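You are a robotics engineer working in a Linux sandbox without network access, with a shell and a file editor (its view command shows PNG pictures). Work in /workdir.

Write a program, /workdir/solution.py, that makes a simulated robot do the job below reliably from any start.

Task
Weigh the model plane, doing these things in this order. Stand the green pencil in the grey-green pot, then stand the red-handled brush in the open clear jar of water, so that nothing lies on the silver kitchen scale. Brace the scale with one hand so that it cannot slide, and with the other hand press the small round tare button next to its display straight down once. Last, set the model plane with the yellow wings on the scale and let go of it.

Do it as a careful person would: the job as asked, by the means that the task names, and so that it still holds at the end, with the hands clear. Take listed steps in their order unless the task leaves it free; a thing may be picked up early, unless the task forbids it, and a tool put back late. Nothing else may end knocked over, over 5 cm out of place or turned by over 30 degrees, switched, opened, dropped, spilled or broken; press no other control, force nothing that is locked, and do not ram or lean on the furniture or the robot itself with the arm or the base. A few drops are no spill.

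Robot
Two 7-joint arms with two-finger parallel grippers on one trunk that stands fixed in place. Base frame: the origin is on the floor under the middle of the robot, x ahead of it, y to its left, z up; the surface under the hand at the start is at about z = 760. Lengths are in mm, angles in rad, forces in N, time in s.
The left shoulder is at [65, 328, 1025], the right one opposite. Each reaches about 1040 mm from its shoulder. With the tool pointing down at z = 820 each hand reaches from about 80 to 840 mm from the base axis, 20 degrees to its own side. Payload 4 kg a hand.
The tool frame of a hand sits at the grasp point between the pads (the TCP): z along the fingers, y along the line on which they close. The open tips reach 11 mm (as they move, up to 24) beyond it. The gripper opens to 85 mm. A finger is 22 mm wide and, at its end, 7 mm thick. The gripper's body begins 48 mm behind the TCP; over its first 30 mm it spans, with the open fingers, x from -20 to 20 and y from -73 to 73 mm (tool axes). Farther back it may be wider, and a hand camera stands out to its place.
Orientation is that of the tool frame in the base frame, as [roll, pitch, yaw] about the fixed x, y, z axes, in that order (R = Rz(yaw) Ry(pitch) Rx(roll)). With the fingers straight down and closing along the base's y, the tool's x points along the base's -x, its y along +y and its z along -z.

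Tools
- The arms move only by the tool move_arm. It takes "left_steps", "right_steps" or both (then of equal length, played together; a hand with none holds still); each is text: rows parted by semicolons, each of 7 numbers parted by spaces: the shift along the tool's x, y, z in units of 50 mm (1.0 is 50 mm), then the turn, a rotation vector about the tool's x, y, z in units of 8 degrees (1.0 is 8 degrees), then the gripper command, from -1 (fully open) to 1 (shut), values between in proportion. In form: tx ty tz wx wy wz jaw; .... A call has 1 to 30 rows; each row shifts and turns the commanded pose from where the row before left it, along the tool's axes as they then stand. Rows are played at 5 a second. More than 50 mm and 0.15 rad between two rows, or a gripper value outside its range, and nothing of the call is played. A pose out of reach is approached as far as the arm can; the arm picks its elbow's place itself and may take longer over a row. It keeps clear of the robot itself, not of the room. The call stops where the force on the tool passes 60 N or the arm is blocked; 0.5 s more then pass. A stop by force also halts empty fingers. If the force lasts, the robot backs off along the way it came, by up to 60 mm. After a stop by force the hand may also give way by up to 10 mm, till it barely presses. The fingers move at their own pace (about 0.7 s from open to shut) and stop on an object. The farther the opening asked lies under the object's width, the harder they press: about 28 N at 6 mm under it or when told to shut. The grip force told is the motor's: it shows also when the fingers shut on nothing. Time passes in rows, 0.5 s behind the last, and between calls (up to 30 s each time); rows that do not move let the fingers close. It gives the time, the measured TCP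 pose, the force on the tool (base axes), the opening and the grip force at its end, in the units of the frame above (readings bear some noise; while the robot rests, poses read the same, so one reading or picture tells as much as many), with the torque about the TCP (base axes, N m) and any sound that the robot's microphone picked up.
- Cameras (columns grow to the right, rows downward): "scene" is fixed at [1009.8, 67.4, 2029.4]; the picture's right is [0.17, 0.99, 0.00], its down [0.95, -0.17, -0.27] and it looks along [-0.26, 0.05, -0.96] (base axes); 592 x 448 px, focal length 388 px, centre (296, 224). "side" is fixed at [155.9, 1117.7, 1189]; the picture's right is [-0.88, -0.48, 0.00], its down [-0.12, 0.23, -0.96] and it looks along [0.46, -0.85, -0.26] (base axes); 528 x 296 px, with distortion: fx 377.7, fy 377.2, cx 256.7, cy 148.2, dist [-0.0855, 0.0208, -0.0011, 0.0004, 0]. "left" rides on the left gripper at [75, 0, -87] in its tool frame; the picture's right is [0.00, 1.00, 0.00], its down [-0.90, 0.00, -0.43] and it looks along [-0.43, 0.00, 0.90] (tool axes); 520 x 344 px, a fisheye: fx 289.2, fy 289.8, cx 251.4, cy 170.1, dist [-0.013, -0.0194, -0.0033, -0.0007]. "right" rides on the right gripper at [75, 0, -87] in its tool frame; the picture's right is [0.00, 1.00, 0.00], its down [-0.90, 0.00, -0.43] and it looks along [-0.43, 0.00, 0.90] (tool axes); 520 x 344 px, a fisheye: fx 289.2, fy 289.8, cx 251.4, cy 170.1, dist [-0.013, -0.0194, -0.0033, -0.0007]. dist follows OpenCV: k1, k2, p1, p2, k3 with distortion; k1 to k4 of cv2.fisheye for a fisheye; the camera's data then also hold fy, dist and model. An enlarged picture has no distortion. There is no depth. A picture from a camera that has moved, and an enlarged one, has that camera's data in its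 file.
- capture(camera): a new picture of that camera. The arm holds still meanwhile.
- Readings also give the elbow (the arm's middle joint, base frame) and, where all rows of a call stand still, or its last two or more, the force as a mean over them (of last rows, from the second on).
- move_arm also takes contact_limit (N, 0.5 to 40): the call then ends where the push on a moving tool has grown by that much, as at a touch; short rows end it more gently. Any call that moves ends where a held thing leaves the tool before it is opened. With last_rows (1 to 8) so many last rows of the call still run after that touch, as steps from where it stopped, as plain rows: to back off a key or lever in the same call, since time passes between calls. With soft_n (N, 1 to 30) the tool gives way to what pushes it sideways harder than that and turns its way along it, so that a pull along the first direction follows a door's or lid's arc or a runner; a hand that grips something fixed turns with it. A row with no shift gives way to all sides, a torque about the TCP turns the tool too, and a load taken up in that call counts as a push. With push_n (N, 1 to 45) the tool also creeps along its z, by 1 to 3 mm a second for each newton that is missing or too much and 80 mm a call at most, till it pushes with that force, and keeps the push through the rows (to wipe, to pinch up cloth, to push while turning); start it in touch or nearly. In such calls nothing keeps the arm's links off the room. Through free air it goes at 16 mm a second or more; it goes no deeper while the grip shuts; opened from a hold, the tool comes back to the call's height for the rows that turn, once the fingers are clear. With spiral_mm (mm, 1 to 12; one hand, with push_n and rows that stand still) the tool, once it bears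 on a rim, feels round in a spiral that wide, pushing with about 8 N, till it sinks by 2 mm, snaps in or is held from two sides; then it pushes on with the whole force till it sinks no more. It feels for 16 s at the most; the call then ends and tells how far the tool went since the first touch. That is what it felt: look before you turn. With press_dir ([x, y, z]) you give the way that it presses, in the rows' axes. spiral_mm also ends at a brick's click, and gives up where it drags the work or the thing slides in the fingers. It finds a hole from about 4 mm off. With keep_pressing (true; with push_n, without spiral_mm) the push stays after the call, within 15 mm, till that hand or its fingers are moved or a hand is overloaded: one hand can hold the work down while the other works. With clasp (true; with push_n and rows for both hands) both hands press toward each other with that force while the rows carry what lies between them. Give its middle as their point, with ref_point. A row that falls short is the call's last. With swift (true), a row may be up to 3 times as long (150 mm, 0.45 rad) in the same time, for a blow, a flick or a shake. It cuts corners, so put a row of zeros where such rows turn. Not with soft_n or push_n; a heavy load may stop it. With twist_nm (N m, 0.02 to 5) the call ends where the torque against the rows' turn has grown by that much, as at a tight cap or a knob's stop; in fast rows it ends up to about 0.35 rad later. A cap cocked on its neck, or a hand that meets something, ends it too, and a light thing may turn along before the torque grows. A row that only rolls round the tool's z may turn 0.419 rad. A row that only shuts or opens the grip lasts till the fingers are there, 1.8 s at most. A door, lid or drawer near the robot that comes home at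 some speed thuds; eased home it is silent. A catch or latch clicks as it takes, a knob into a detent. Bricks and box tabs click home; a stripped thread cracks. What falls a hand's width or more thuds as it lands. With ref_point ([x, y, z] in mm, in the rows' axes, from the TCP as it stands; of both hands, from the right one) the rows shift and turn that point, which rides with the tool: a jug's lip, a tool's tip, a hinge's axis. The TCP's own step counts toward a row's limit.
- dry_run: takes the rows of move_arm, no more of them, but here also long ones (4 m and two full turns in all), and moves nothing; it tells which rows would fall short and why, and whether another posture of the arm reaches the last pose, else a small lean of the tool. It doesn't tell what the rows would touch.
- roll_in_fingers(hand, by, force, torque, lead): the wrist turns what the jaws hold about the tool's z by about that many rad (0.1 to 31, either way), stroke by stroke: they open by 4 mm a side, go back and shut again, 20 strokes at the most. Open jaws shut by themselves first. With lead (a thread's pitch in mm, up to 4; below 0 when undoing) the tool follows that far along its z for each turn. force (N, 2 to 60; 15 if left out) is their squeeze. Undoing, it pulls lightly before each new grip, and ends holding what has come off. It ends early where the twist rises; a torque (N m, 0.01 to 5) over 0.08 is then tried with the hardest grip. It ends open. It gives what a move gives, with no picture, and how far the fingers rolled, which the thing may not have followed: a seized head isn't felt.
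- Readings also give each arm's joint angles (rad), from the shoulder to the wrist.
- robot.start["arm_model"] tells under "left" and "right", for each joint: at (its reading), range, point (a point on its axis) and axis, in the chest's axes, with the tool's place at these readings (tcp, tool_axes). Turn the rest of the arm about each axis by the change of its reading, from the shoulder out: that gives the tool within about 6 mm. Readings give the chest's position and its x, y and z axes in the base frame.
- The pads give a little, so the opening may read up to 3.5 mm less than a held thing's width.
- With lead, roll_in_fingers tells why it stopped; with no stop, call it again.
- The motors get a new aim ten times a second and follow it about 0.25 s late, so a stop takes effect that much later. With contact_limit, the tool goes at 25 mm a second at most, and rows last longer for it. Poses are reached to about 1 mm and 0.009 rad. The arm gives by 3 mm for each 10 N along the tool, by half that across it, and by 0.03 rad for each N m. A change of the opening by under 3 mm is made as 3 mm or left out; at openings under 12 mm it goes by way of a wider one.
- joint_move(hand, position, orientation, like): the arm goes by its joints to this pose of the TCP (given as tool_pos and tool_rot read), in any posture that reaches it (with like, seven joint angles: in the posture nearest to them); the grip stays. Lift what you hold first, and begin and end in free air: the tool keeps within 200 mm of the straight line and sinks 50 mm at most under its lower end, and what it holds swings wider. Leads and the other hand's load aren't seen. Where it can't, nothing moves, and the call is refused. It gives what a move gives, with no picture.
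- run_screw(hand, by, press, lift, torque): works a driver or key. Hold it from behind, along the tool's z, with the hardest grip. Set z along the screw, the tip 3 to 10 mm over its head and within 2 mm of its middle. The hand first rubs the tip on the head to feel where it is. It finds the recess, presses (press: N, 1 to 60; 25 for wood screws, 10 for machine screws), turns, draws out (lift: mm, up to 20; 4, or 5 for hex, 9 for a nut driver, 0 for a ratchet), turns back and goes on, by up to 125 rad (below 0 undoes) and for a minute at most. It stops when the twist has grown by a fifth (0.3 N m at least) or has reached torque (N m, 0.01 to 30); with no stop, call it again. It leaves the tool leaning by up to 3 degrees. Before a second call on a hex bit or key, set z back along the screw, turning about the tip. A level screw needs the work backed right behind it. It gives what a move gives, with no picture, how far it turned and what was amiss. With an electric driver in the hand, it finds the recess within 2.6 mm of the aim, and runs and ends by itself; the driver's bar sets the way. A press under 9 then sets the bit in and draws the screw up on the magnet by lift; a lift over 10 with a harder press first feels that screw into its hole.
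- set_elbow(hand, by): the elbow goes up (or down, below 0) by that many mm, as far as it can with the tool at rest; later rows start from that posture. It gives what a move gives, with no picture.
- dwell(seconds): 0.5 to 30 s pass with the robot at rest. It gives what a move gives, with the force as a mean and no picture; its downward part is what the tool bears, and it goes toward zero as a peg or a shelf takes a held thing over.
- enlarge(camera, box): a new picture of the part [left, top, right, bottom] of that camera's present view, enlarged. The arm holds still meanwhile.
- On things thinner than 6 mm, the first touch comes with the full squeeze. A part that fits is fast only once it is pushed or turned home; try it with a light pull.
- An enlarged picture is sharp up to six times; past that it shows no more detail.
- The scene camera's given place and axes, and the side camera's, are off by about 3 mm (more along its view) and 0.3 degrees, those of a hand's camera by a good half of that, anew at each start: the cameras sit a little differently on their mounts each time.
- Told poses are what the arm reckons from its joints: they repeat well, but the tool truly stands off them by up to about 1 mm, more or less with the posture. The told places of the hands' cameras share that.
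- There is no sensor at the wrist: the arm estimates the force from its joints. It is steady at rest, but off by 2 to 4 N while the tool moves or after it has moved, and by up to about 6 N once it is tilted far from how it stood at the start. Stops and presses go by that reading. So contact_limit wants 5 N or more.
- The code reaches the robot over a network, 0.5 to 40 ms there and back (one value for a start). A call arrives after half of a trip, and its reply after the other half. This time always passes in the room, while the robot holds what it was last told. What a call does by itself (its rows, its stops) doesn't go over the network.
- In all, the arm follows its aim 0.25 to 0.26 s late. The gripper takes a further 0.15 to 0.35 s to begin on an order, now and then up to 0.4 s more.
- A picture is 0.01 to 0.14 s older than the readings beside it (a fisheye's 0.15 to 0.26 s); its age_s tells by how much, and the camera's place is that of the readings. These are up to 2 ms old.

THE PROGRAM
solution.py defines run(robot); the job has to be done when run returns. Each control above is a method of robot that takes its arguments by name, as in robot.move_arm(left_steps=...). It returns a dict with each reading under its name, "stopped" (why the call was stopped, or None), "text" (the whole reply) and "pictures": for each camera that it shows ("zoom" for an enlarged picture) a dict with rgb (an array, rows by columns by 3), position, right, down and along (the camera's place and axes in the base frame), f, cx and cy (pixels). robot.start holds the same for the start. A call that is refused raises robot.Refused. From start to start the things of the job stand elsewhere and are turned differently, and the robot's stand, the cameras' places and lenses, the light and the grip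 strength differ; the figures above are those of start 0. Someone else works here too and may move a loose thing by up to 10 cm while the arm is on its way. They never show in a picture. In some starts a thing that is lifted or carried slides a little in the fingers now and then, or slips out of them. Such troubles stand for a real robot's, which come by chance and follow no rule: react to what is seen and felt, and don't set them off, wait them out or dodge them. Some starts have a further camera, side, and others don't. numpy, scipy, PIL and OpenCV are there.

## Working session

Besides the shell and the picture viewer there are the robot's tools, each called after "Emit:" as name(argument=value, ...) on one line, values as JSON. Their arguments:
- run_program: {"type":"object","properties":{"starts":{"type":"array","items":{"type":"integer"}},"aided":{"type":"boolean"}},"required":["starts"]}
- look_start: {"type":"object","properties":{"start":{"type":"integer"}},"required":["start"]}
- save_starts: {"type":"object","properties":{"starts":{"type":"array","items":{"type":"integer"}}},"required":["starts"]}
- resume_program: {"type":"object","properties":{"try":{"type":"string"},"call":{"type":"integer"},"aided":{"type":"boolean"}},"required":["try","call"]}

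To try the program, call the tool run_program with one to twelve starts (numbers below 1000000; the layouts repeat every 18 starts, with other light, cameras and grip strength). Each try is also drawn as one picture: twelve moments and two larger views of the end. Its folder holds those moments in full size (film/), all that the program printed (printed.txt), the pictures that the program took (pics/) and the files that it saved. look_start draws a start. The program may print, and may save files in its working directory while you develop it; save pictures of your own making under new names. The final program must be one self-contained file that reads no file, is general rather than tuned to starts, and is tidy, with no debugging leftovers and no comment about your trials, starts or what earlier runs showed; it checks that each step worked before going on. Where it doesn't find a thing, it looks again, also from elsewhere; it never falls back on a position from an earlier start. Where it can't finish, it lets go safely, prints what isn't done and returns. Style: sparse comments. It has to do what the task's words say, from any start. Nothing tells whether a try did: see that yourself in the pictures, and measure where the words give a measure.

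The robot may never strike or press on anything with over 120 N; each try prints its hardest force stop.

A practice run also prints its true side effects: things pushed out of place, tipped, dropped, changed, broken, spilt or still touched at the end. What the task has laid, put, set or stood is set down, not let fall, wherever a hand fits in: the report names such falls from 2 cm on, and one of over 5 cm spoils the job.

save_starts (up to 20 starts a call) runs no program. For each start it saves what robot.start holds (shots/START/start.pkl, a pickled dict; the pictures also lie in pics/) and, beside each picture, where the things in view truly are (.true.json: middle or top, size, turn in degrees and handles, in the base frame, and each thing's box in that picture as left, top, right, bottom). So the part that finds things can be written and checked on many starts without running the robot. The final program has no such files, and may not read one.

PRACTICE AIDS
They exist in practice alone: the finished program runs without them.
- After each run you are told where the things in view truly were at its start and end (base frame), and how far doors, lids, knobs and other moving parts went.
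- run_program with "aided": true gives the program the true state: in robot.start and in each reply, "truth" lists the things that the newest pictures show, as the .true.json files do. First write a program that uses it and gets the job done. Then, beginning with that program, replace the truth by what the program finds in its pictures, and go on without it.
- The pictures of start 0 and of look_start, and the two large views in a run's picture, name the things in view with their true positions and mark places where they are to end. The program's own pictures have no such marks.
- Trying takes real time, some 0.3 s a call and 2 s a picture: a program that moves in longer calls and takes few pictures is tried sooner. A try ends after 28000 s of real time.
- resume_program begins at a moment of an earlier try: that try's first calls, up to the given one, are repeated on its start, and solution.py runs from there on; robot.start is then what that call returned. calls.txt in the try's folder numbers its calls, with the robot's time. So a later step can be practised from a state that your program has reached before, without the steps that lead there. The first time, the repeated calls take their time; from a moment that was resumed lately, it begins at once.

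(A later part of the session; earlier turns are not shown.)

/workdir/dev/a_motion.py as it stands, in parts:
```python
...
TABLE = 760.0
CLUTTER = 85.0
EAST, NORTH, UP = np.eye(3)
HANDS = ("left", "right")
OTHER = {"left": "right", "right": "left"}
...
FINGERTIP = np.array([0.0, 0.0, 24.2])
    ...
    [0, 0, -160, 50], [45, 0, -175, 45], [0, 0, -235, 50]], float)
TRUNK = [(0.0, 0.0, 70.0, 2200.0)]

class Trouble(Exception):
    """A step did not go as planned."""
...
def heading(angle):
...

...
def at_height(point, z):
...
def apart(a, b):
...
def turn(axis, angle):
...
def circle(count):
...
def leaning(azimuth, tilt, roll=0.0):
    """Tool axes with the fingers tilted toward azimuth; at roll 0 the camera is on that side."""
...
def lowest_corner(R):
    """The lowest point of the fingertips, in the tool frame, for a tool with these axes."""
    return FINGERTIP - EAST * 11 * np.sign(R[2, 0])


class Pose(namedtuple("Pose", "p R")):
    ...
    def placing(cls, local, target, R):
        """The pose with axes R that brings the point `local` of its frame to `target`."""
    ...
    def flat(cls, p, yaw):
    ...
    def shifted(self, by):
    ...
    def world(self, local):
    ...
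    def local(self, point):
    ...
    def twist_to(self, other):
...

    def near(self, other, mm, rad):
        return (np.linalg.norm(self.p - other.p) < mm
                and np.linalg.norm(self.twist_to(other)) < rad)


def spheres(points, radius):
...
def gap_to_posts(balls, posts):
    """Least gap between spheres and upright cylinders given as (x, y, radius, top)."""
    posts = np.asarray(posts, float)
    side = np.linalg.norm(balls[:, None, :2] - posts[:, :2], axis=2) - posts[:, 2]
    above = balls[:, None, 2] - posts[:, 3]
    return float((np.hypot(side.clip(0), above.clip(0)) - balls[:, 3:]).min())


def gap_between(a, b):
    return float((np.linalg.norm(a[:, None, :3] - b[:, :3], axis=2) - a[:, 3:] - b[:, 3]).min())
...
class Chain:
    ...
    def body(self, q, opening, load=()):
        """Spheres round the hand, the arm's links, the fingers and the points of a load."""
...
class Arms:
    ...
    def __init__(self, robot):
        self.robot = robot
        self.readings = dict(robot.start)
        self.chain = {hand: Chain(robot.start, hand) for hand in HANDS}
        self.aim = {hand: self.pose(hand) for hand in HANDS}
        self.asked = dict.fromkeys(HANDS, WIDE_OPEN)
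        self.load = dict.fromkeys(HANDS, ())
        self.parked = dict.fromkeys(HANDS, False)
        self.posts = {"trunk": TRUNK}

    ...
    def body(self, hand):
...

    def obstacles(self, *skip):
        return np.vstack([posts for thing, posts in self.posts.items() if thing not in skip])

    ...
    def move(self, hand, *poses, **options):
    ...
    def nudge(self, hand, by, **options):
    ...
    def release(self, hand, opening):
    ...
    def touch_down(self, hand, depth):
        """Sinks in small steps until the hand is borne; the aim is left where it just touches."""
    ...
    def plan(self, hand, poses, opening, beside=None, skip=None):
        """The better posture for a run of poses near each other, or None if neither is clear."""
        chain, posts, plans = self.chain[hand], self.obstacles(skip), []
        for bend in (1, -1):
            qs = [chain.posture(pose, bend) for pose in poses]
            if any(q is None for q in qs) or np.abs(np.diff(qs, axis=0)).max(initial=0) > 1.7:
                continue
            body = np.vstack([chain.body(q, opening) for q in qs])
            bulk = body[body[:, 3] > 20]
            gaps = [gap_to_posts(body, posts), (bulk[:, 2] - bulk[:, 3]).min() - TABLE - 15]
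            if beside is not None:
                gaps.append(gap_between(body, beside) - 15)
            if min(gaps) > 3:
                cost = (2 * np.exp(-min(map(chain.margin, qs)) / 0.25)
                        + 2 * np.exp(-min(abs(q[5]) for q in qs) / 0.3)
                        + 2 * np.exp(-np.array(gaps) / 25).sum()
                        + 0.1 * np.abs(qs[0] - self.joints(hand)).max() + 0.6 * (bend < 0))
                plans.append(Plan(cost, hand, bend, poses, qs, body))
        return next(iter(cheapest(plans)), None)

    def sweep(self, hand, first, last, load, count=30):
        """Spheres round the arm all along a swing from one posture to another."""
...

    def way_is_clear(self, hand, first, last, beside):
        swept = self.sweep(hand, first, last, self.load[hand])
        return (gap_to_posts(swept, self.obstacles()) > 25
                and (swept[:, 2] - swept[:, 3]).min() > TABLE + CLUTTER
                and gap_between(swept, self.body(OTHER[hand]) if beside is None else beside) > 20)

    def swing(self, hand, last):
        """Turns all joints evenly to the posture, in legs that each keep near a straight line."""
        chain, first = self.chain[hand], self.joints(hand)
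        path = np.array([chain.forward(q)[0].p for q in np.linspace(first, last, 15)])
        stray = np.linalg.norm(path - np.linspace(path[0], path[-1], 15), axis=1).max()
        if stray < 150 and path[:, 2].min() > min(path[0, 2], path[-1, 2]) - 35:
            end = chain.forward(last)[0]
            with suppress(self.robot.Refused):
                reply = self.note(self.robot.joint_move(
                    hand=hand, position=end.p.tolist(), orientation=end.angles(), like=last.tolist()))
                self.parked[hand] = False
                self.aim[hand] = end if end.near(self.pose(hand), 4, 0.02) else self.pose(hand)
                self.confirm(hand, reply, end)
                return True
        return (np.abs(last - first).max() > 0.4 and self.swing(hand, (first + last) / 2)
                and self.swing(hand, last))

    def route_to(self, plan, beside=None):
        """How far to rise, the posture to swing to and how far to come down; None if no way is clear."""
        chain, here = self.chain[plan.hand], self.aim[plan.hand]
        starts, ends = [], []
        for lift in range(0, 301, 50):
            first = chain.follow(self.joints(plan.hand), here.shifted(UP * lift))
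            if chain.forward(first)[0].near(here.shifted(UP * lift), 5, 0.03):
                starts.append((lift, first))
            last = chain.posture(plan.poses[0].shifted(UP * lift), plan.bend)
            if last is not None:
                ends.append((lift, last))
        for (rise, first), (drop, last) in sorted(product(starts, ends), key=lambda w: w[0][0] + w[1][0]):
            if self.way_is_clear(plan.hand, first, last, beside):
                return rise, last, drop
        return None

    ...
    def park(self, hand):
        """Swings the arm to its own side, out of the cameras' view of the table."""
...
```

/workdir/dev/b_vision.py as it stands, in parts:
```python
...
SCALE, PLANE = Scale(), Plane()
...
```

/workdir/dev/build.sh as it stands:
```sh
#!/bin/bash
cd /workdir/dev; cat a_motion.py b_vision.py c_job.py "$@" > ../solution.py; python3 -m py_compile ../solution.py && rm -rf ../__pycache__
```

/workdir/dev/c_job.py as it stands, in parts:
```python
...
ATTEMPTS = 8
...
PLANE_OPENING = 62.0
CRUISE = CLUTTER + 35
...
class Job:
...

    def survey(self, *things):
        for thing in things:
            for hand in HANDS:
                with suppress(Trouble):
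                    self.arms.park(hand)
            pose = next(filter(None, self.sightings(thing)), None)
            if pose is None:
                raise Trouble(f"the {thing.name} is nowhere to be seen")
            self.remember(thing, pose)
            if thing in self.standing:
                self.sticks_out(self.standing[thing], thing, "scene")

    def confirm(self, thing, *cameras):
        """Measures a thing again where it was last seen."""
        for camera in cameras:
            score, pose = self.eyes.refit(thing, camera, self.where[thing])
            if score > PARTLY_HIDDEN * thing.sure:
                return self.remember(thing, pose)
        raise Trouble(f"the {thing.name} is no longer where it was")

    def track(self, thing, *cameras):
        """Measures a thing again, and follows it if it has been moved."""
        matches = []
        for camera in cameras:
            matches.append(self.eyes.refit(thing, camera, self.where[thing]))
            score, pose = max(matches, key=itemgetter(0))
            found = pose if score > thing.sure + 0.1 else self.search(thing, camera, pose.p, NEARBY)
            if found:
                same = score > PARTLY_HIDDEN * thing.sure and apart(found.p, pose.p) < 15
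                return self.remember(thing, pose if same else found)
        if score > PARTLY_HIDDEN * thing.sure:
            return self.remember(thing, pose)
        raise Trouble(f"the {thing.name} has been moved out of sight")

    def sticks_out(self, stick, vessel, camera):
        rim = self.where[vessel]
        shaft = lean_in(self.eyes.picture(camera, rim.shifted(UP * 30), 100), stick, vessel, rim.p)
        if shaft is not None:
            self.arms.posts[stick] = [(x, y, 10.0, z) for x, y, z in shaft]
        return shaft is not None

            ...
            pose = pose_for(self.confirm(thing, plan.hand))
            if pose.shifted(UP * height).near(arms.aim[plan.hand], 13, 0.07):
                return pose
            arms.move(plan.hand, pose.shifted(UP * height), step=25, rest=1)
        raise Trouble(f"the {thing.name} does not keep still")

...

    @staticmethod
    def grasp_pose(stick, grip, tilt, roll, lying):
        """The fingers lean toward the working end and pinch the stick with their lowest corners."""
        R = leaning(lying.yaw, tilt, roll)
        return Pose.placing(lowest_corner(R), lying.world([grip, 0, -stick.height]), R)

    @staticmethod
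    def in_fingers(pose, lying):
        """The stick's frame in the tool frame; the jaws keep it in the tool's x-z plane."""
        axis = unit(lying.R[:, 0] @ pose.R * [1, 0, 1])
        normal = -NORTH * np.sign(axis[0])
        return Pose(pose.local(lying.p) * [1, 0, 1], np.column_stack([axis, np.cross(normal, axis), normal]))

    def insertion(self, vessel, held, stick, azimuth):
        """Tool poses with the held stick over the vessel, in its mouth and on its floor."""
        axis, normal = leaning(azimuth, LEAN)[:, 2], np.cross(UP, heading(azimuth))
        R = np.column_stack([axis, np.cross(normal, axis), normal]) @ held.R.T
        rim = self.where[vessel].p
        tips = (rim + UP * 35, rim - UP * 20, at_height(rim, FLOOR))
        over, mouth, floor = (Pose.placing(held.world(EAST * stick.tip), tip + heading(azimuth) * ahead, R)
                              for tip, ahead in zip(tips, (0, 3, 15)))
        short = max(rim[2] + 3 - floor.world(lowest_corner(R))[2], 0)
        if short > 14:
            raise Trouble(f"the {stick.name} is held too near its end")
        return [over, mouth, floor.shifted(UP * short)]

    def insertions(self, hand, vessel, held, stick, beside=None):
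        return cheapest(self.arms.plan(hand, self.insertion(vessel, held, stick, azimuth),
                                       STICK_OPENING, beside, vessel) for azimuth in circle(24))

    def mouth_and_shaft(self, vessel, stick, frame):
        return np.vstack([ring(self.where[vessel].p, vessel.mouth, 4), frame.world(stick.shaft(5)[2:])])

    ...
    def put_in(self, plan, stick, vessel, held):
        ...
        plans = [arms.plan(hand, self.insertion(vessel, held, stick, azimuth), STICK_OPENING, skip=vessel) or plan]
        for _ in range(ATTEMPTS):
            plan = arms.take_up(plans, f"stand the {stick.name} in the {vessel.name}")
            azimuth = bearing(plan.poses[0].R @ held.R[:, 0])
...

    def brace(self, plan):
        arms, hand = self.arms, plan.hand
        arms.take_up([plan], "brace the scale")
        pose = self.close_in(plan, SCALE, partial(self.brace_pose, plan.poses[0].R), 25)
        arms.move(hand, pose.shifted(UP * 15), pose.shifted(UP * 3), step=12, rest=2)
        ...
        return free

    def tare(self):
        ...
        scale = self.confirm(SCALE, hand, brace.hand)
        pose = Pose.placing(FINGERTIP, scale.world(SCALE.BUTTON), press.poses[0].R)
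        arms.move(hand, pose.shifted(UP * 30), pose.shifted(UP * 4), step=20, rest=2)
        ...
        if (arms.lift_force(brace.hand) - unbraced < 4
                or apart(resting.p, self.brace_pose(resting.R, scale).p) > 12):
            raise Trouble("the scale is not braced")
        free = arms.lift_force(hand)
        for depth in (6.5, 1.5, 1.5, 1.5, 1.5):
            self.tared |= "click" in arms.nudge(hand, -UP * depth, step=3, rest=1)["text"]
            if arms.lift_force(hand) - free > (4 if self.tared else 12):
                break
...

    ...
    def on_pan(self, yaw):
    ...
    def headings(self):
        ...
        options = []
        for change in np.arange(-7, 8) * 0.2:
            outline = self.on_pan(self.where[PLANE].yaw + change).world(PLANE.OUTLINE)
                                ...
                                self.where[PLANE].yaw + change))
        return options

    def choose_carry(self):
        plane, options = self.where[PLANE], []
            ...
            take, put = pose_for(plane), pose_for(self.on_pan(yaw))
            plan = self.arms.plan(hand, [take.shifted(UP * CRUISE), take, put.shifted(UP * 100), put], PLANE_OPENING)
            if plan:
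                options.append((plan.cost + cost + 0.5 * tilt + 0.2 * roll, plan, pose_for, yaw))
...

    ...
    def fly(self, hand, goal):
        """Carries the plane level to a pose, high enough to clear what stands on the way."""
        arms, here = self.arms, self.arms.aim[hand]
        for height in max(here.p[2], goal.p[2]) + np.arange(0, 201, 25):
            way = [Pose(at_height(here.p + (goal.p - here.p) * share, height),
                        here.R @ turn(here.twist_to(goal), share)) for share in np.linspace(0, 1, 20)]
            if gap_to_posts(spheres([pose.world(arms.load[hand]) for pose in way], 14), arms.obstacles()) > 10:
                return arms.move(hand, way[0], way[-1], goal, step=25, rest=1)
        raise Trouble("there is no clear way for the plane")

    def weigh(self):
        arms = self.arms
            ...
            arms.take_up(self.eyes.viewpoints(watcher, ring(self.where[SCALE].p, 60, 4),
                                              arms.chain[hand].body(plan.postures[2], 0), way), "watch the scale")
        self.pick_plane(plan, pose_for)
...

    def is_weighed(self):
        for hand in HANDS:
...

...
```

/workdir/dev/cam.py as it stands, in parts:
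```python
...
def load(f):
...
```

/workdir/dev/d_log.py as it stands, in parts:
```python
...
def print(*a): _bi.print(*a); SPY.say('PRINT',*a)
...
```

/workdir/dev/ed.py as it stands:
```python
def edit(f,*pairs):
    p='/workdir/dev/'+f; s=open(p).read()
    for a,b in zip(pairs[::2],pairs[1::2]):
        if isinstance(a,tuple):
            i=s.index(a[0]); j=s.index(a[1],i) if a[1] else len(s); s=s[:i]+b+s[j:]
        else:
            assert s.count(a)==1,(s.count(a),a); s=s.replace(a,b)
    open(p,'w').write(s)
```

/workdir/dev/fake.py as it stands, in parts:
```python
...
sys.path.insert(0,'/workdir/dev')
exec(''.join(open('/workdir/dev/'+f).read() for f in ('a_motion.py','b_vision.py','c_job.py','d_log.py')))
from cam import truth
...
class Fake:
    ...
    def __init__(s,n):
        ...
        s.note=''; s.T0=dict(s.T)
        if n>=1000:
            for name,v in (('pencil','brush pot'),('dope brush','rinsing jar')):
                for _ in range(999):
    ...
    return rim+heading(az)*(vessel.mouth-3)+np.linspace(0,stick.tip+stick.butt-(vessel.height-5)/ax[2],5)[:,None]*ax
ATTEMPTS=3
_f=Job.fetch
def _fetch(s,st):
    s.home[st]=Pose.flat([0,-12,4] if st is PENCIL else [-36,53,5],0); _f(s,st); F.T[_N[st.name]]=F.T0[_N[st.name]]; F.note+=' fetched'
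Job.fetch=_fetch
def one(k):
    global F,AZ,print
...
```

```bash
cd /workdir; export OMP_NUM_THREADS=1 OPENBLAS_NUM_THREADS=1; sed -n '/DROPPED 0.58/,/did not come/p' runs/015_start17/log.txt | grep -vE "enlarge|pot|jar" | cut -c1-130 | sed 's/\.0//g;s/^ *//' | awk 'NR<=48'; grep -B3 "DROPPED 0" runs/015_start{5,13,17}/log.txt | grep truth | cut -c1-120;  grep -B8 "truth kitchen" runs/015_start11/log.txt | grep -E "move|truth" | cut -c1-100
```

```text
PRINT Setback: DROPPED 0.58.
228 374.7 move_arm left  [560.6, 195.6, 922.1] F [0.6, 0.4, 1.2] op 82.8 0   
229 379.3 joint_move left  [152.8, 652.6, 1093.4] F [1.6, -1.7, 0] op 82.8 0.1 [-1.2, 0.1, 0.1, 1.6, -0, 1.5, 0]  
230 383.3 joint_move right  [151.6, -652.6, 1093.7] F [0.6, 0.6, 0.7] op 85.3 0 [-1.2, 0.1, 0.1, 1.6, -0, 1.5, 0]  
fit scale 18 [0.67] [488, 217, 778]
err scale scene [-4, 3, 0] 0.5
fit plane 70 [0.22, 0.18, 0.13] [523, 283, 790]
fit plane 10 [0.2] [519, 281, 790]
fit plane 10 [09] [520, 288, 790]
lean pencil [538, -294, 909]
lean brush [511, -316, 922]
fit scale 135 [0.58, 0.27, 0.25] [488, 217, 778]
fit scale 10 [0.68] [488, 217, 778]
fit scale 10 [0.47] [488, 217, 778]
err scale scene [-4, 3, 0] 0.5
fit plane 600 [0.58, 0.26, 0.25] [590, 224, 772]
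fit plane 10 [0.57] [590, 225, 772]
fit plane 10 [0.45] [590, 223, 772]
err plane scene [4, 15, 6] -0.7
245 398.7 move_arm left  [152.4, 652.3, 1094.2] F [0.5, 0.6, -1.3] op 61.9 0.1   
246 403.4 joint_move left  [553.2, 206.9, 921.7] F [0.8, 2, 0.4] op 61.9 0.1 [0.3, 0.5, -0, 1.6, 0.1, 1, -0.8]  
247 408.2 joint_move right  [520.9, -113.9, 1116.8] F [3.4, 1.2, -1.5] op 85.3 0.1 [-0, 0.4, 0, 1.5, -0.8, 1.4, 0.4]  
248 capture left
fit plane 18 [0.56] [588, 209, 772]
err plane left [-5, 1, 6] -1.7
249 410.2 move_arm left  [551.5, 193.3, 841.9] F [1.5, 0, 1.6] op 61.9 0   
250 capture left
fit plane 18 [0.51] [591, 209, 772]
err plane left [-2, -0, 6] 0.2
251 411.4 move_arm left  [555.9, 192, 832.6] F [0.9, 1, 0.9] op 61.9 0   
252 413.6 move_arm left {'contact_limit': 6} [555.7, 192.5, 801.7] F [1, 0.8, 0.6] op 61.9 0.1   
253 415.1 move_arm left  [555.7, 192.5, 801.8] F [0.7, 0.5, 0.8] op 37.1 14   ['heard: pop']
truth model plane [645, 236, 809] -64 3
254 416.2 move_arm left  [560.3, 183.5, 810.1] F [-0.1, 1.4, -1] op 37.1 14.4   
truth model plane [650, 226, 817] -64 3
truth wheel on a stick [651, 128, 763] 20 5
255 417.9 move_arm left  [560.2, 183.2, 922.4] F [0.7, 0.8, -1.3] op 37.1 14.6   
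truth model plane [649, 226, 929] -64 3
fit scale 18 [0.74] [486, 213, 778]
err scale right [0, 1, 0] 0.5
257 420.5 move_arm left  [442.9, 187, 875.4] F [0.3, 0.2, -0.4] op 36.7 14.1   
truth model plane [533, 228, 882] -65 3
258 422.2 move_arm left  [443.5, 187, 844.5] F [0.5, 1, 0.3] op 36.7 14.4   
truth model plane [533, 228, 851] -65 3
fit scale 18 [0.51] [487, 212, 778]
err scale right [1, 2, 0] 0.5
260 423.6 move_arm left  [443.6, 186.9, 842.8] F [0.5, -0.9, 1.3] op 36.7 14.4   
261 424.7 move_arm left  [443.8, 186.8, 840.4] F [0.4, -0.6, 1] op 36.7 14.1   
runs/015_start5/log.txt-      truth model plane [625.0, 303.0, 912.0] -9.0 0
runs/015_start5/log.txt-      truth model plane [641.0, 290.0, 799.0] -5.0 5
runs/015_start13/log.txt-      truth model plane [563.0, 131.0, 912.0] -49.0 0
runs/015_start13/log.txt-      truth model plane [559.0, 128.0, 811.0] -49.0 0
runs/015_start17/log.txt-      truth model plane [646.0, 235.0, 805.0] -65.0 6
runs/015_start17/log.txt-      truth wheel on a stick [656.0, 118.0, 776.0] 19.0 72
222 354.0 move_arm left  [152.6, 652.3, 1094.0] F [0.7, 0.6, -1.7] op 0.0 31.8   
223 355.9 move_arm right  [152.4, -652.8, 1094.1] F [0.1, 0.3, 1.0] op 0.0 31.2   
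224 360.9 joint_move left  [403.3, 287.9, 894.0] F [0.0, 0.6, -1.9] op 0.0 30.8 [-0.4, 0.5, -0.0, 2.
226 362.5 move_arm left  [401.0, 293.5, 829.3] F [0.0, -0.8, -0.3] op 0.0 31.2   
      truth kitchen scale [509.0, 309.0, 769.0] -64.0 0
      truth kitchen scale [512.0, 316.0, 769.0] -63.0 0
228 364.4 move_arm left  [404.1, 293.3, 807.3] F [0.0, -0.5, -1.7] op 0.0 31.0   
      truth kitchen scale [521.0, 336.0, 769.0] -63.0 0
```

```bash
cd /workdir/dev; export OMP_NUM_THREADS=1 OPENBLAS_NUM_THREADS=1; grep -A3 "^227 " ../runs/015_start11/log.txt | cut -c1-100; python - <<'E'
from ed import edit
edit('c_job.py',
('''    def confirm(self, thing, *cameras)''','''    def track('''),'',
'''    def sticks_out(self''','''    def confirm(self, thing, *cameras):
        """Measures a thing again that has to be about where it was."""
        last, pose = self.where[thing], self.track(thing, *cameras)
        if not pose.near(last, 28, 0.15):
            raise Trouble(f"the {thing.name} has been moved")
        return pose

    def sticks_out(self''',
('''    @staticmethod
    def brace_pose''','''    def brace(self'''),
'''    @staticmethod
    def touch_pose(spot, R, scale):
        return Pose.placing(lowest_corner(R), scale.world(spot), R)

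    def touches(self, hand, spot, tilts):
        """Plans for the shut fingers to come down on a spot of the scale; the first tilt is preferred."""
        scale, plans = self.where[SCALE], []
        for azimuth, tilt, roll in product(scale.yaw + circle(12), tilts, (0, np.pi)):
            pose = self.touch_pose(spot, leaning(azimuth, tilt, roll), scale)
            plan = (tilt or not roll) and self.arms.plan(hand, [pose.shifted(UP * 90), pose], 0)
            if plan:
                plans.append(plan._replace(cost=plan.cost + 4 * abs(tilt - tilts[0])))
        return plans

    def choose_hands(self):
        """Plans for the hand that presses the button and for the one that braces the scale."""
        arms, pairs = self.arms, []
        for hand in HANDS:
            presses = self.touches(hand, SCALE.BUTTON, (0.0, 0.25, 0.5))
            for brace in self.touches(OTHER[hand], SCALE.BRACE, (0.5, 0.35, 0.65)):
                resting = arms.chain[brace.hand].body(brace.postures[1], 0)
                for press in presses:
                    gap = gap_between(press.body, resting)
                    if gap > 25:
                        pairs.append((press.cost + brace.cost + 4 * np.exp(-gap / 30), press, brace, resting))
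        for _, press, brace, resting in sorted(pairs, key=itemgetter(0))[:200]:
            if arms.route_to(brace) and arms.route_to(press, resting):
                return press, brace
        raise Trouble("the two hands cannot both reach the scale")

''',
'''partial(self.brace_pose, plan.poses[0].R)''','''partial(self.touch_pose, SCALE.BRACE, plan.poses[0].R)''',
'''Pose.placing(FINGERTIP, scale.world(SCALE.BUTTON), press.poses[0].R)''','''self.touch_pose(SCALE.BUTTON, press.poses[0].R, scale)''',
'''self.brace_pose(resting.R, scale)''','''self.touch_pose(SCALE.BRACE, resting.R, scale)''',
('''        for _ in range(ATTEMPTS):
            self.track(SCALE, watcher''','''    def is_weighed'''),
'''        self.land(hand, lambda: pose_for(self.on_pan(yaw)))

''',
'''    def weigh(self):''','''    def land(self, hand, landing):
        """Sets the plane down, and lets go once the scale is seen to be still under it."""
        arms, borne = self.arms, False
        for _ in range(ATTEMPTS):
            self.track(SCALE, OTHER[hand], "scene")
            goal = landing()
            if apart(goal.p, arms.aim[hand].p) > 12:
                if gap_to_posts(spheres(goal.world(arms.load[hand]), 14), arms.obstacles()) < 0:
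                    raise Trouble("the wings no longer fit beside the scale")
                self.fly(hand, goal.shifted(UP * 55))
                arms.move(hand, goal.shifted(UP * 25), step=10, rest=2)
                borne = False
            elif borne:
                arms.release(hand, PLANE_OPENING)
                arms.nudge(hand, UP * 100, step=20)
                return
            else:
                borne = arms.touch_down(hand, 50) is not None
                if not borne:
                    raise Trouble("the plane did not come down on the scale")
        raise Trouble("the scale does not keep still")

    def weigh(self):''',
'''        for height in max(here.p[2], goal.p[2]) + np.arange(0, 201, 25):''','''        for height in self.way_back.p[2] + CRUISE + np.arange(0, 151, 25):''')
edit('a_motion.py','np.sign(R[2, 0])','np.sign(R[2, 0].round(2))')
edit('fake.py','''        if n>=1000:
''','''        if n>=2000:
            for _ in range(99):
                d=heading(rng.uniform(0,7))*rng.uniform(80,100); c=s.T['kitchen scale']['centre']+d; y=s.T['kitchen scale']['yaw']
                S=Pose.flat(c,np.radians(y))
                if c[0]>320 and all(np.hypot(*(np.abs(S.local(s.T[m]['centre'])[:2])-SCALE.HALF).clip(0))>45 for m in('brush pot','rinsing jar')): break
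            for m in ('kitchen scale','pencil','dope brush'): s.T[m]=dict(s.T[m],centre=list(s.T[m]['centre']+d))
            s.note=f'scale {c[:2].round()} {y}'
        elif n>=1000:
''','''ATTEMPTS=3
''','''ATTEMPTS=3
_ch=Job.choose_hands
def _choose(s):
    p,b=_ch(s); F.note+=' %s tilt %.2f/%.2f'%(p.hand,*(np.arccos(-q.poses[0].R[2,2].clip(-1,1)) for q in (p,b))); return p,b
Job.choose_hands=_choose
''')
E
cd ..; timeout 575 python dev/fake.py $(seq 2016 2069) > /tmp/o.txt 2>&1; wc -l < /tmp/o.txt; grep -E "Setback|LIMIT|Error" /tmp/o.txt | cut -c1-200; grep -oE "(left|right) tilt [0-9./]+" /tmp/o.txt | sort | uniq -c
```

```text
227 capture left
      truth kitchen scale [512.0, 316.0, 769.0] -63.0 0
    fit scale 18 [0.52] [491.0, 271.0, 778.0]
    BAD scale left [30.0, -39.0, -1.0] -1.3
54
2019 scale [477. 126.] -60.0 47 sim 72 cpu 174 Setback: the two hands cannot both reach the scale.
2024 scale [386.  13.] -73.0 53 sim 92 cpu 175 Setback: the two hands cannot both reach the scale.
2040 scale [385. -66.] -100.0 right tilt 0.00/0.50 75 sim 135 cpu 10 Setback: no arm can take the plane to the scale.
     48 right tilt 0.00/0.50
      2 right tilt 0.00/0.65
      2 right tilt 0.25/0.50
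```

```bash
cd /workdir; export OMP_NUM_THREADS=1 OPENBLAS_NUM_THREADS=1; cat dev/dbg.py; for k in 2019 2024; do grep joint_move /tmp/f/$k/log.txt | tail -3 | cut -c1-140; done
```

```text
src=open('/workdir/dev/fake.py').read().split("if __name__")[0]
exec(src)
np.set_printoptions(precision=2,suppress=True,linewidth=170)
ot=Arms.take_up
def tu(self,plans,purpose):
    try: return ot(self,plans,purpose)
    except Trouble:
        _bi.print(purpose,len(plans),self.obstacles())
        for p in cheapest(plans)[:4]:
            h=p.hand; _bi.print(h,p.cost,p.bend,p.poses[0].p,p.postures[0],'from',self.joints(h),'other',self.aim[OTHER[h]].p)
            for lift in (0,100,200):
                q=self.chain[h].posture(p.poses[0].shifted(UP*lift),p.bend)
                if q is None: continue
                sw=self.sweep(h,self.joints(h),q,self.load[h]); _bi.print('   ',lift,gap_to_posts(sw,self.obstacles()),(sw[:,2]-sw[:,3]).min(),gap_between(sw,self.body(OTHER[h])))
        raise
Arms.take_up=tu; ATTEMPTS=1
for k in sys.argv[1:]: one(int(k))
24 0.0 joint_move left  [493.2, 202.2, 924.6] F [0, 0, 0] op 29.999900000000004 0 [0.1, 0.3, 0.0, 1.9, -0.4, 0.7, 1.3]  ['click']
31 0.0 joint_move left  [485.7, -358.2, 1131.5] F [0, 0, 0] op 7 20 [1.3, 0.9, 0.0, 0.5, 0.8, 1.2, 2.1]  ['click']
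37 0.0 joint_move right  [152.2, -653.0, 1093.9] F [0.0, 0.0, 0.0] op 85.1 0.2 [-1.3, 0.1, -0.0, 1.6, -0.0, 1.5, 0.6]  ['click']
30 0.0 joint_move left  [420.3, 78.4, 923.6] F [0, 0, 0] op 29.999900000000004 0 [0.5, 0.4, 0.0, 1.8, -0.1, 0.8, -2.3]  ['click']
37 0.0 joint_move left  [516.0, -448.0, 1076.1] F [0, 0, 0] op 7 20 [1.2, 1.0, 0.0, 0.6, 1.0, 0.8, -1.2]  ['click']
43 0.0 joint_move right  [152.2, -652.9, 1094.1] F [0, 0, 0] op 85.0 0 [-1.3, 0.1, -0.0, 1.6, 0.0, 1.5, 1.2]  ['click']
```

```bash
cd /workdir; export OMP_NUM_THREADS=1 OPENBLAS_NUM_THREADS=1; for k in 2019 2024; do timeout 40 python -u dev/dbg.py $k 2>&1 | grep -vE "^ \[" | head -5; done; python - <<'E'
import sys; sys.argv=['x']
exec(open('/workdir/dev/fake.py').read().split("if __name__")[0])
h=Job.headings
def H(s):
    o=h(s); _bi.print(np.round(o,2).tolist(), {t.name:p.p.round().tolist() for t,p in s.where.items()}); return o
Job.headings=H; ATTEMPTS=1; one(2040)
E
```

```text
rest 4 [[   0.      0.     70.   2200.  ]
left 0 1 [ 151.28  653.02 1093.94] [-1.3   0.1   0.    1.6   0.    1.5   0.46] from [1.4  0.86 0.09 0.98 0.89 1.01 1.66] other [ 345.  -498.1 1022.1]
    0 -6.966919269411321 966.7999999999997 51.502262306543344
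    100 -6.966919269411321 966.7999999999997 51.502262306543344
left 1 1 [ 151.26  652.97 1093.95] [-1.3   0.1   0.    1.6   0.    1.5   1.66] from [1.4  0.86 0.09 0.98 0.89 1.01 1.66] other [ 345.  -498.1 1022.1]
rest 4 [[   0.      0.     70.   2200.  ]
left 0 1 [ 151.05  653.1  1093.97] [-1.3   0.1   0.    1.6   0.    1.5  -0.46] from [ 1.41  0.93  0.21  1.07  1.18  0.62 -1.66] other [ 363.4 -582.  1011. ]
    0 -7.682150482710199 966.7999999999997 75.47879703959549
    100 -7.682150482710199 966.7999999999997 75.47879703959549
left 1 1 [ 151.08  653.04 1093.97] [-1.3   0.1   0.    1.6   0.    1.5  -1.66] from [ 1.41  0.93  0.21  1.07  1.18  0.62 -1.66] other [ 363.4 -582.  1011. ]
[[1.95, 1.96]] {'pot': [494.0, -250.0, 870.0], 'jar': [536.0, -144.0, 848.0], 'scale': [385.0, -66.0, 778.0], 'pencil': [372.0, -67.0, 782.0], 'brush': [443.0, -41.0, 783.0], 'plane': [704.0, 281.0, 772.0]}
2040 scale [385. -66.] -100.0 right tilt 0.00/0.50 69 sim 135 cpu 9 Setback: no arm can take the plane to the scale.
```

```bash
cd /workdir/dev; export OMP_NUM_THREADS=1 OPENBLAS_NUM_THREADS=1; python - <<'E'
from ed import edit
edit('a_motion.py',
'''    posts = np.asarray(posts, float)
''','''    posts = np.reshape(posts, (-1, 4))
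''',
'''- balls[:, 3:]).min())


def gap_between''','''- balls[:, 3:]).min(initial=999))


def gap_between''',
'''TRUNK = [(0.0, 0.0, 70.0, 2200.0)]''','''TRUNK = (0.0, 0.0, 70.0, 2200.0)''',
'''        self.posts = {"trunk": TRUNK}''','''        self.posts = {}''',
'''        return np.vstack([posts for thing, posts in self.posts.items() if thing not in skip])''',
'''        return [post for thing, posts in self.posts.items() if thing is not skip for post in posts]''',
'def obstacles(self, *skip)','def obstacles(self, skip=None)',
'''self.chain[hand], self.obstacles(skip), []''','''self.chain[hand], [TRUNK, *self.obstacles(skip)], []''',
('''    def way_is_clear''','''    def swing('''),
'''    def way_is_clear(self, hand, first, last, other):
        swept = self.sweep(hand, first, last, self.load[hand])
        return (gap_to_posts(swept, self.obstacles()) > 25
                and (swept[:, 2] - swept[:, 3]).min() > TABLE + CLUTTER
                and gap_between(swept, other) > min(20, gap_between(self.body(hand), other) - 3))

''',
'''self.way_is_clear(plan.hand, first, last, beside):''','''self.way_is_clear(plan.hand, first, last, other):''',
'''        starts, ends = [], []
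''','''        other = self.body(OTHER[plan.hand]) if beside is None else beside
        starts, ends = [], []
''',
'''    def near(self''','''    def toward(self, other, share):
        return Pose(self.p + (other.p - self.p) * share, self.R @ turn(self.twist_to(other), share))

    def near(self''')
edit('c_job.py',
'np.arange(-7, 8) * 0.2','np.arange(-15, 16) * 0.2',
'''        return options

    def choose_carry''','''        return sorted(options)[:12]

    def choose_carry''',
'''            plan = self.arms.plan(hand, [take.shifted(UP * CRUISE), take, put.shifted(UP * 100), put], PLANE_OPENING)
''','''            plan = self.arms.plan(hand, [take.shifted(UP * CRUISE), take, take.toward(put, 0.5).shifted(UP * CRUISE),
                                         put.shifted(UP * 100), put], PLANE_OPENING)
''',
'plan.postures[2], 0), way)','plan.postures[-2], 0), way)',
'''            way = [Pose(at_height(here.p + (goal.p - here.p) * share, height),
                        here.R @ turn(here.twist_to(goal), share)) for share in np.linspace(0, 1, 20)]
            if gap_to_posts(spheres([pose.world(arms.load[hand]) for pose in way], 14), arms.obstacles()) > 10:
                return arms.move(hand, way[0], way[-1], goal, step=25, rest=1)
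''','''            first, last = (Pose(at_height(pose.p, height), pose.R) for pose in (here, goal))
            swept = [first.toward(last, share).world(arms.load[hand]) for share in np.linspace(0, 1, 25)]
            if gap_to_posts(spheres(swept, 14), arms.obstacles()) > 10:
                return arms.move(hand, first, last, goal, step=25, rest=1)
''',
'''key=itemgetter(0))[:200]:''','''key=itemgetter(0))[:30]:''')
E
cd ..; timeout 575 python dev/fake.py 2019 2024 2040 $(seq 2070 2123) > /tmp/o.txt 2>&1; wc -l < /tmp/o.txt; grep -E "Setback|LIMIT|Error" /tmp/o.txt | cut -c1-200; grep -oE "(left|right) tilt [0-9./]+" /tmp/o.txt | sort | uniq -c
```

```text
57
     54 right tilt 0.00/0.50
      1 right tilt 0.00/0.65
      1 right tilt 0.25/0.50
      1 right tilt 0.25/0.65
```

```bash
cd /workdir; for f in runs/01[345]_start*/log.txt; do grep -B2 -A2 "click" $f | grep move_arm | awk -v f=${f:5:12} '{gsub(/[][,]/,""); printf "%s z%s F%s%s | ", NR==1?f:"", $7,$11, /click/?" CLICK":""} END{print ""}'; done | head -24
```

```text
013_start14/ z809.1 F0.9 |  z803.2 F2.7 CLICK |  z802.2 F3.6 |  z802.2 F5.1 | 
013_start16/ z809.0 F0.4 |  z803.3 F3.5 CLICK |  z802.4 F4.3 |  z802.3 F7.6 | 
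013_start17/ z809.2 F-0.3 |  z803.6 F1.8 |  z802.7 F2.5 CLICK |  z802.4 F5.5 |  z895.9 F-0.2 | 
013_start18/ z809.4 F0.0 |  z803.1 F1.8 CLICK |  z802.1 F2.0 |  z802.0 F3.4 | 
013_start19/ z809.2 F-0.3 |  z803.3 F2.5 CLICK |  z803.1 F4.6 |  z895.1 F-0.7 | 
013_start20/ z809.3 F0.3 |  z803.0 F3.8 CLICK |  z802.5 F5.0 |  z895.4 F1.2 | 
013_start21/ z808.9 F2.4 |  z803.6 F4.0 CLICK |  z802.6 F5.3 |  z802.5 F9.0 | 
013_start22/ z809.3 F1.0 |  z803.4 F2.3 CLICK |  z802.1 F3.3 |  z802.1 F5.3 | 
013_start23/ z809.6 F-0.9 |  z803.3 F2.0 CLICK |  z802.2 F3.2 |  z895.1 F-0.1 | 
013_start24/ z808.6 F1.3 |  z803.2 F2.8 CLICK |  z802.3 F3.7 |  z802.2 F8.4 | 
013_start25/ z809.7 F-1.2 |  z803.2 F0.7 CLICK |  z802.0 F1.6 |  z801.9 F3.6 | 
013_start29/ z808.6 F0.9 |  z803.4 F2.7 |  z802.2 F3.5 CLICK |  z801.3 F5.1 |  z895.6 F1.6 | 
014_start0/l z808.9 F1.5 |  z803.3 F2.5 CLICK |  z802.0 F3.5 |  z801.7 F5.3 | 
014_start16/ z808.9 F0.7 |  z803.8 F1.7 CLICK |  z802.5 F3.1 |  z802.2 F8.0 | 
014_start2/l z809.3 F-1.0 |  z803.0 F4.0 CLICK |  z895.1 F-1.6 | 
014_start3/l z809.5 F-0.2 |  z802.9 F1.7 CLICK |  z802.0 F3.1 |  z801.9 F6.6 | 
014_start6/l z809.0 F-0.8 |  z803.4 F0.3 |  z802.1 F1.9 CLICK |  z801.9 F4.0 |  z895.5 F-1.4 | 
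014_start7/l z809.2 F0.3 |  z803.2 F2.5 CLICK |  z802.3 F3.9 |  z802.2 F7.8 | 

015_start13/ z809.3 F-1.5 |  z803.6 F2.4 CLICK |  z802.5 F2.8 |  z895.5 F1.4 | 
015_start17/ z809.6 F0.9 |  z803.5 F2.3 CLICK |  z802.4 F3.2 |  z802.3 F6.2 | 

015_start5/l z809.0 F2.3 |  z803.4 F3.7 |  z802.5 F5.1 CLICK |  z802.2 F7.2 |  z895.9 F0.0 | 
```

```bash
cd /workdir/dev; export OMP_NUM_THREADS=1 OPENBLAS_NUM_THREADS=1; python - <<'E'
from ed import edit
edit('c_job.py',
'(4 if self.tared else 12)','(6 if self.tared else 12)',
'(6.5, 1.5, 1.5, 1.5, 1.5)','(6.5, 1.5, 1.5, 1.5, 1.5, 1.5)',
'pose.near(last, 28, 0.15)','pose.near(last, 40, 0.2)',
'''    def survey(self, *things):
        for thing in things:
            for hand in HANDS:
                with suppress(Trouble):
                    self.arms.park(hand)
''','''    def survey(self, *things):
        for thing in things:
            self.arms.park_both()
''',
'''        for hand in HANDS:
            self.arms.park(hand)
        scale = self.track''','''        self.arms.park_both()
        scale = self.track''')
s=open('a_motion.py').read()
s+='''
    def park_both(self):
        """Parks the arms in whichever order leaves each a clear way."""
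        for hand in HANDS * 2:
            with suppress(Trouble):
                self.park(hand)
'''
open('a_motion.py','w').write(s)
E
cd ..; dev/build.sh; awk 'length>110{print FILENAME":"FNR": "length}' dev/a_motion.py dev/b_vision.py dev/c_job.py | tr '\n' ' '; python -m pyflakes solution.py 2>&1 | head; python dev/fake.py 4 5; wc -l solution.py
```

```text
dev/b_vision.py:117: 112 dev/b_vision.py:202: 111 dev/b_vision.py:205: 113 dev/b_vision.py:225: 111 dev/c_job.py:29: 111 dev/c_job.py:162: 111 dev/c_job.py:163: 112 dev/c_job.py:208: 115 dev/c_job.py:246: 112 dev/c_job.py:384: 111 dev/c_job.py:390: 113 dev/c_job.py:393: 117 dev/c_job.py:460: 115 
python3.13: No module named pyflakes
5  right tilt 0.00/0.50 84 sim 152 cpu 11
4  right tilt 0.00/0.50 84 sim 141 cpu 15
1263 solution.py
```

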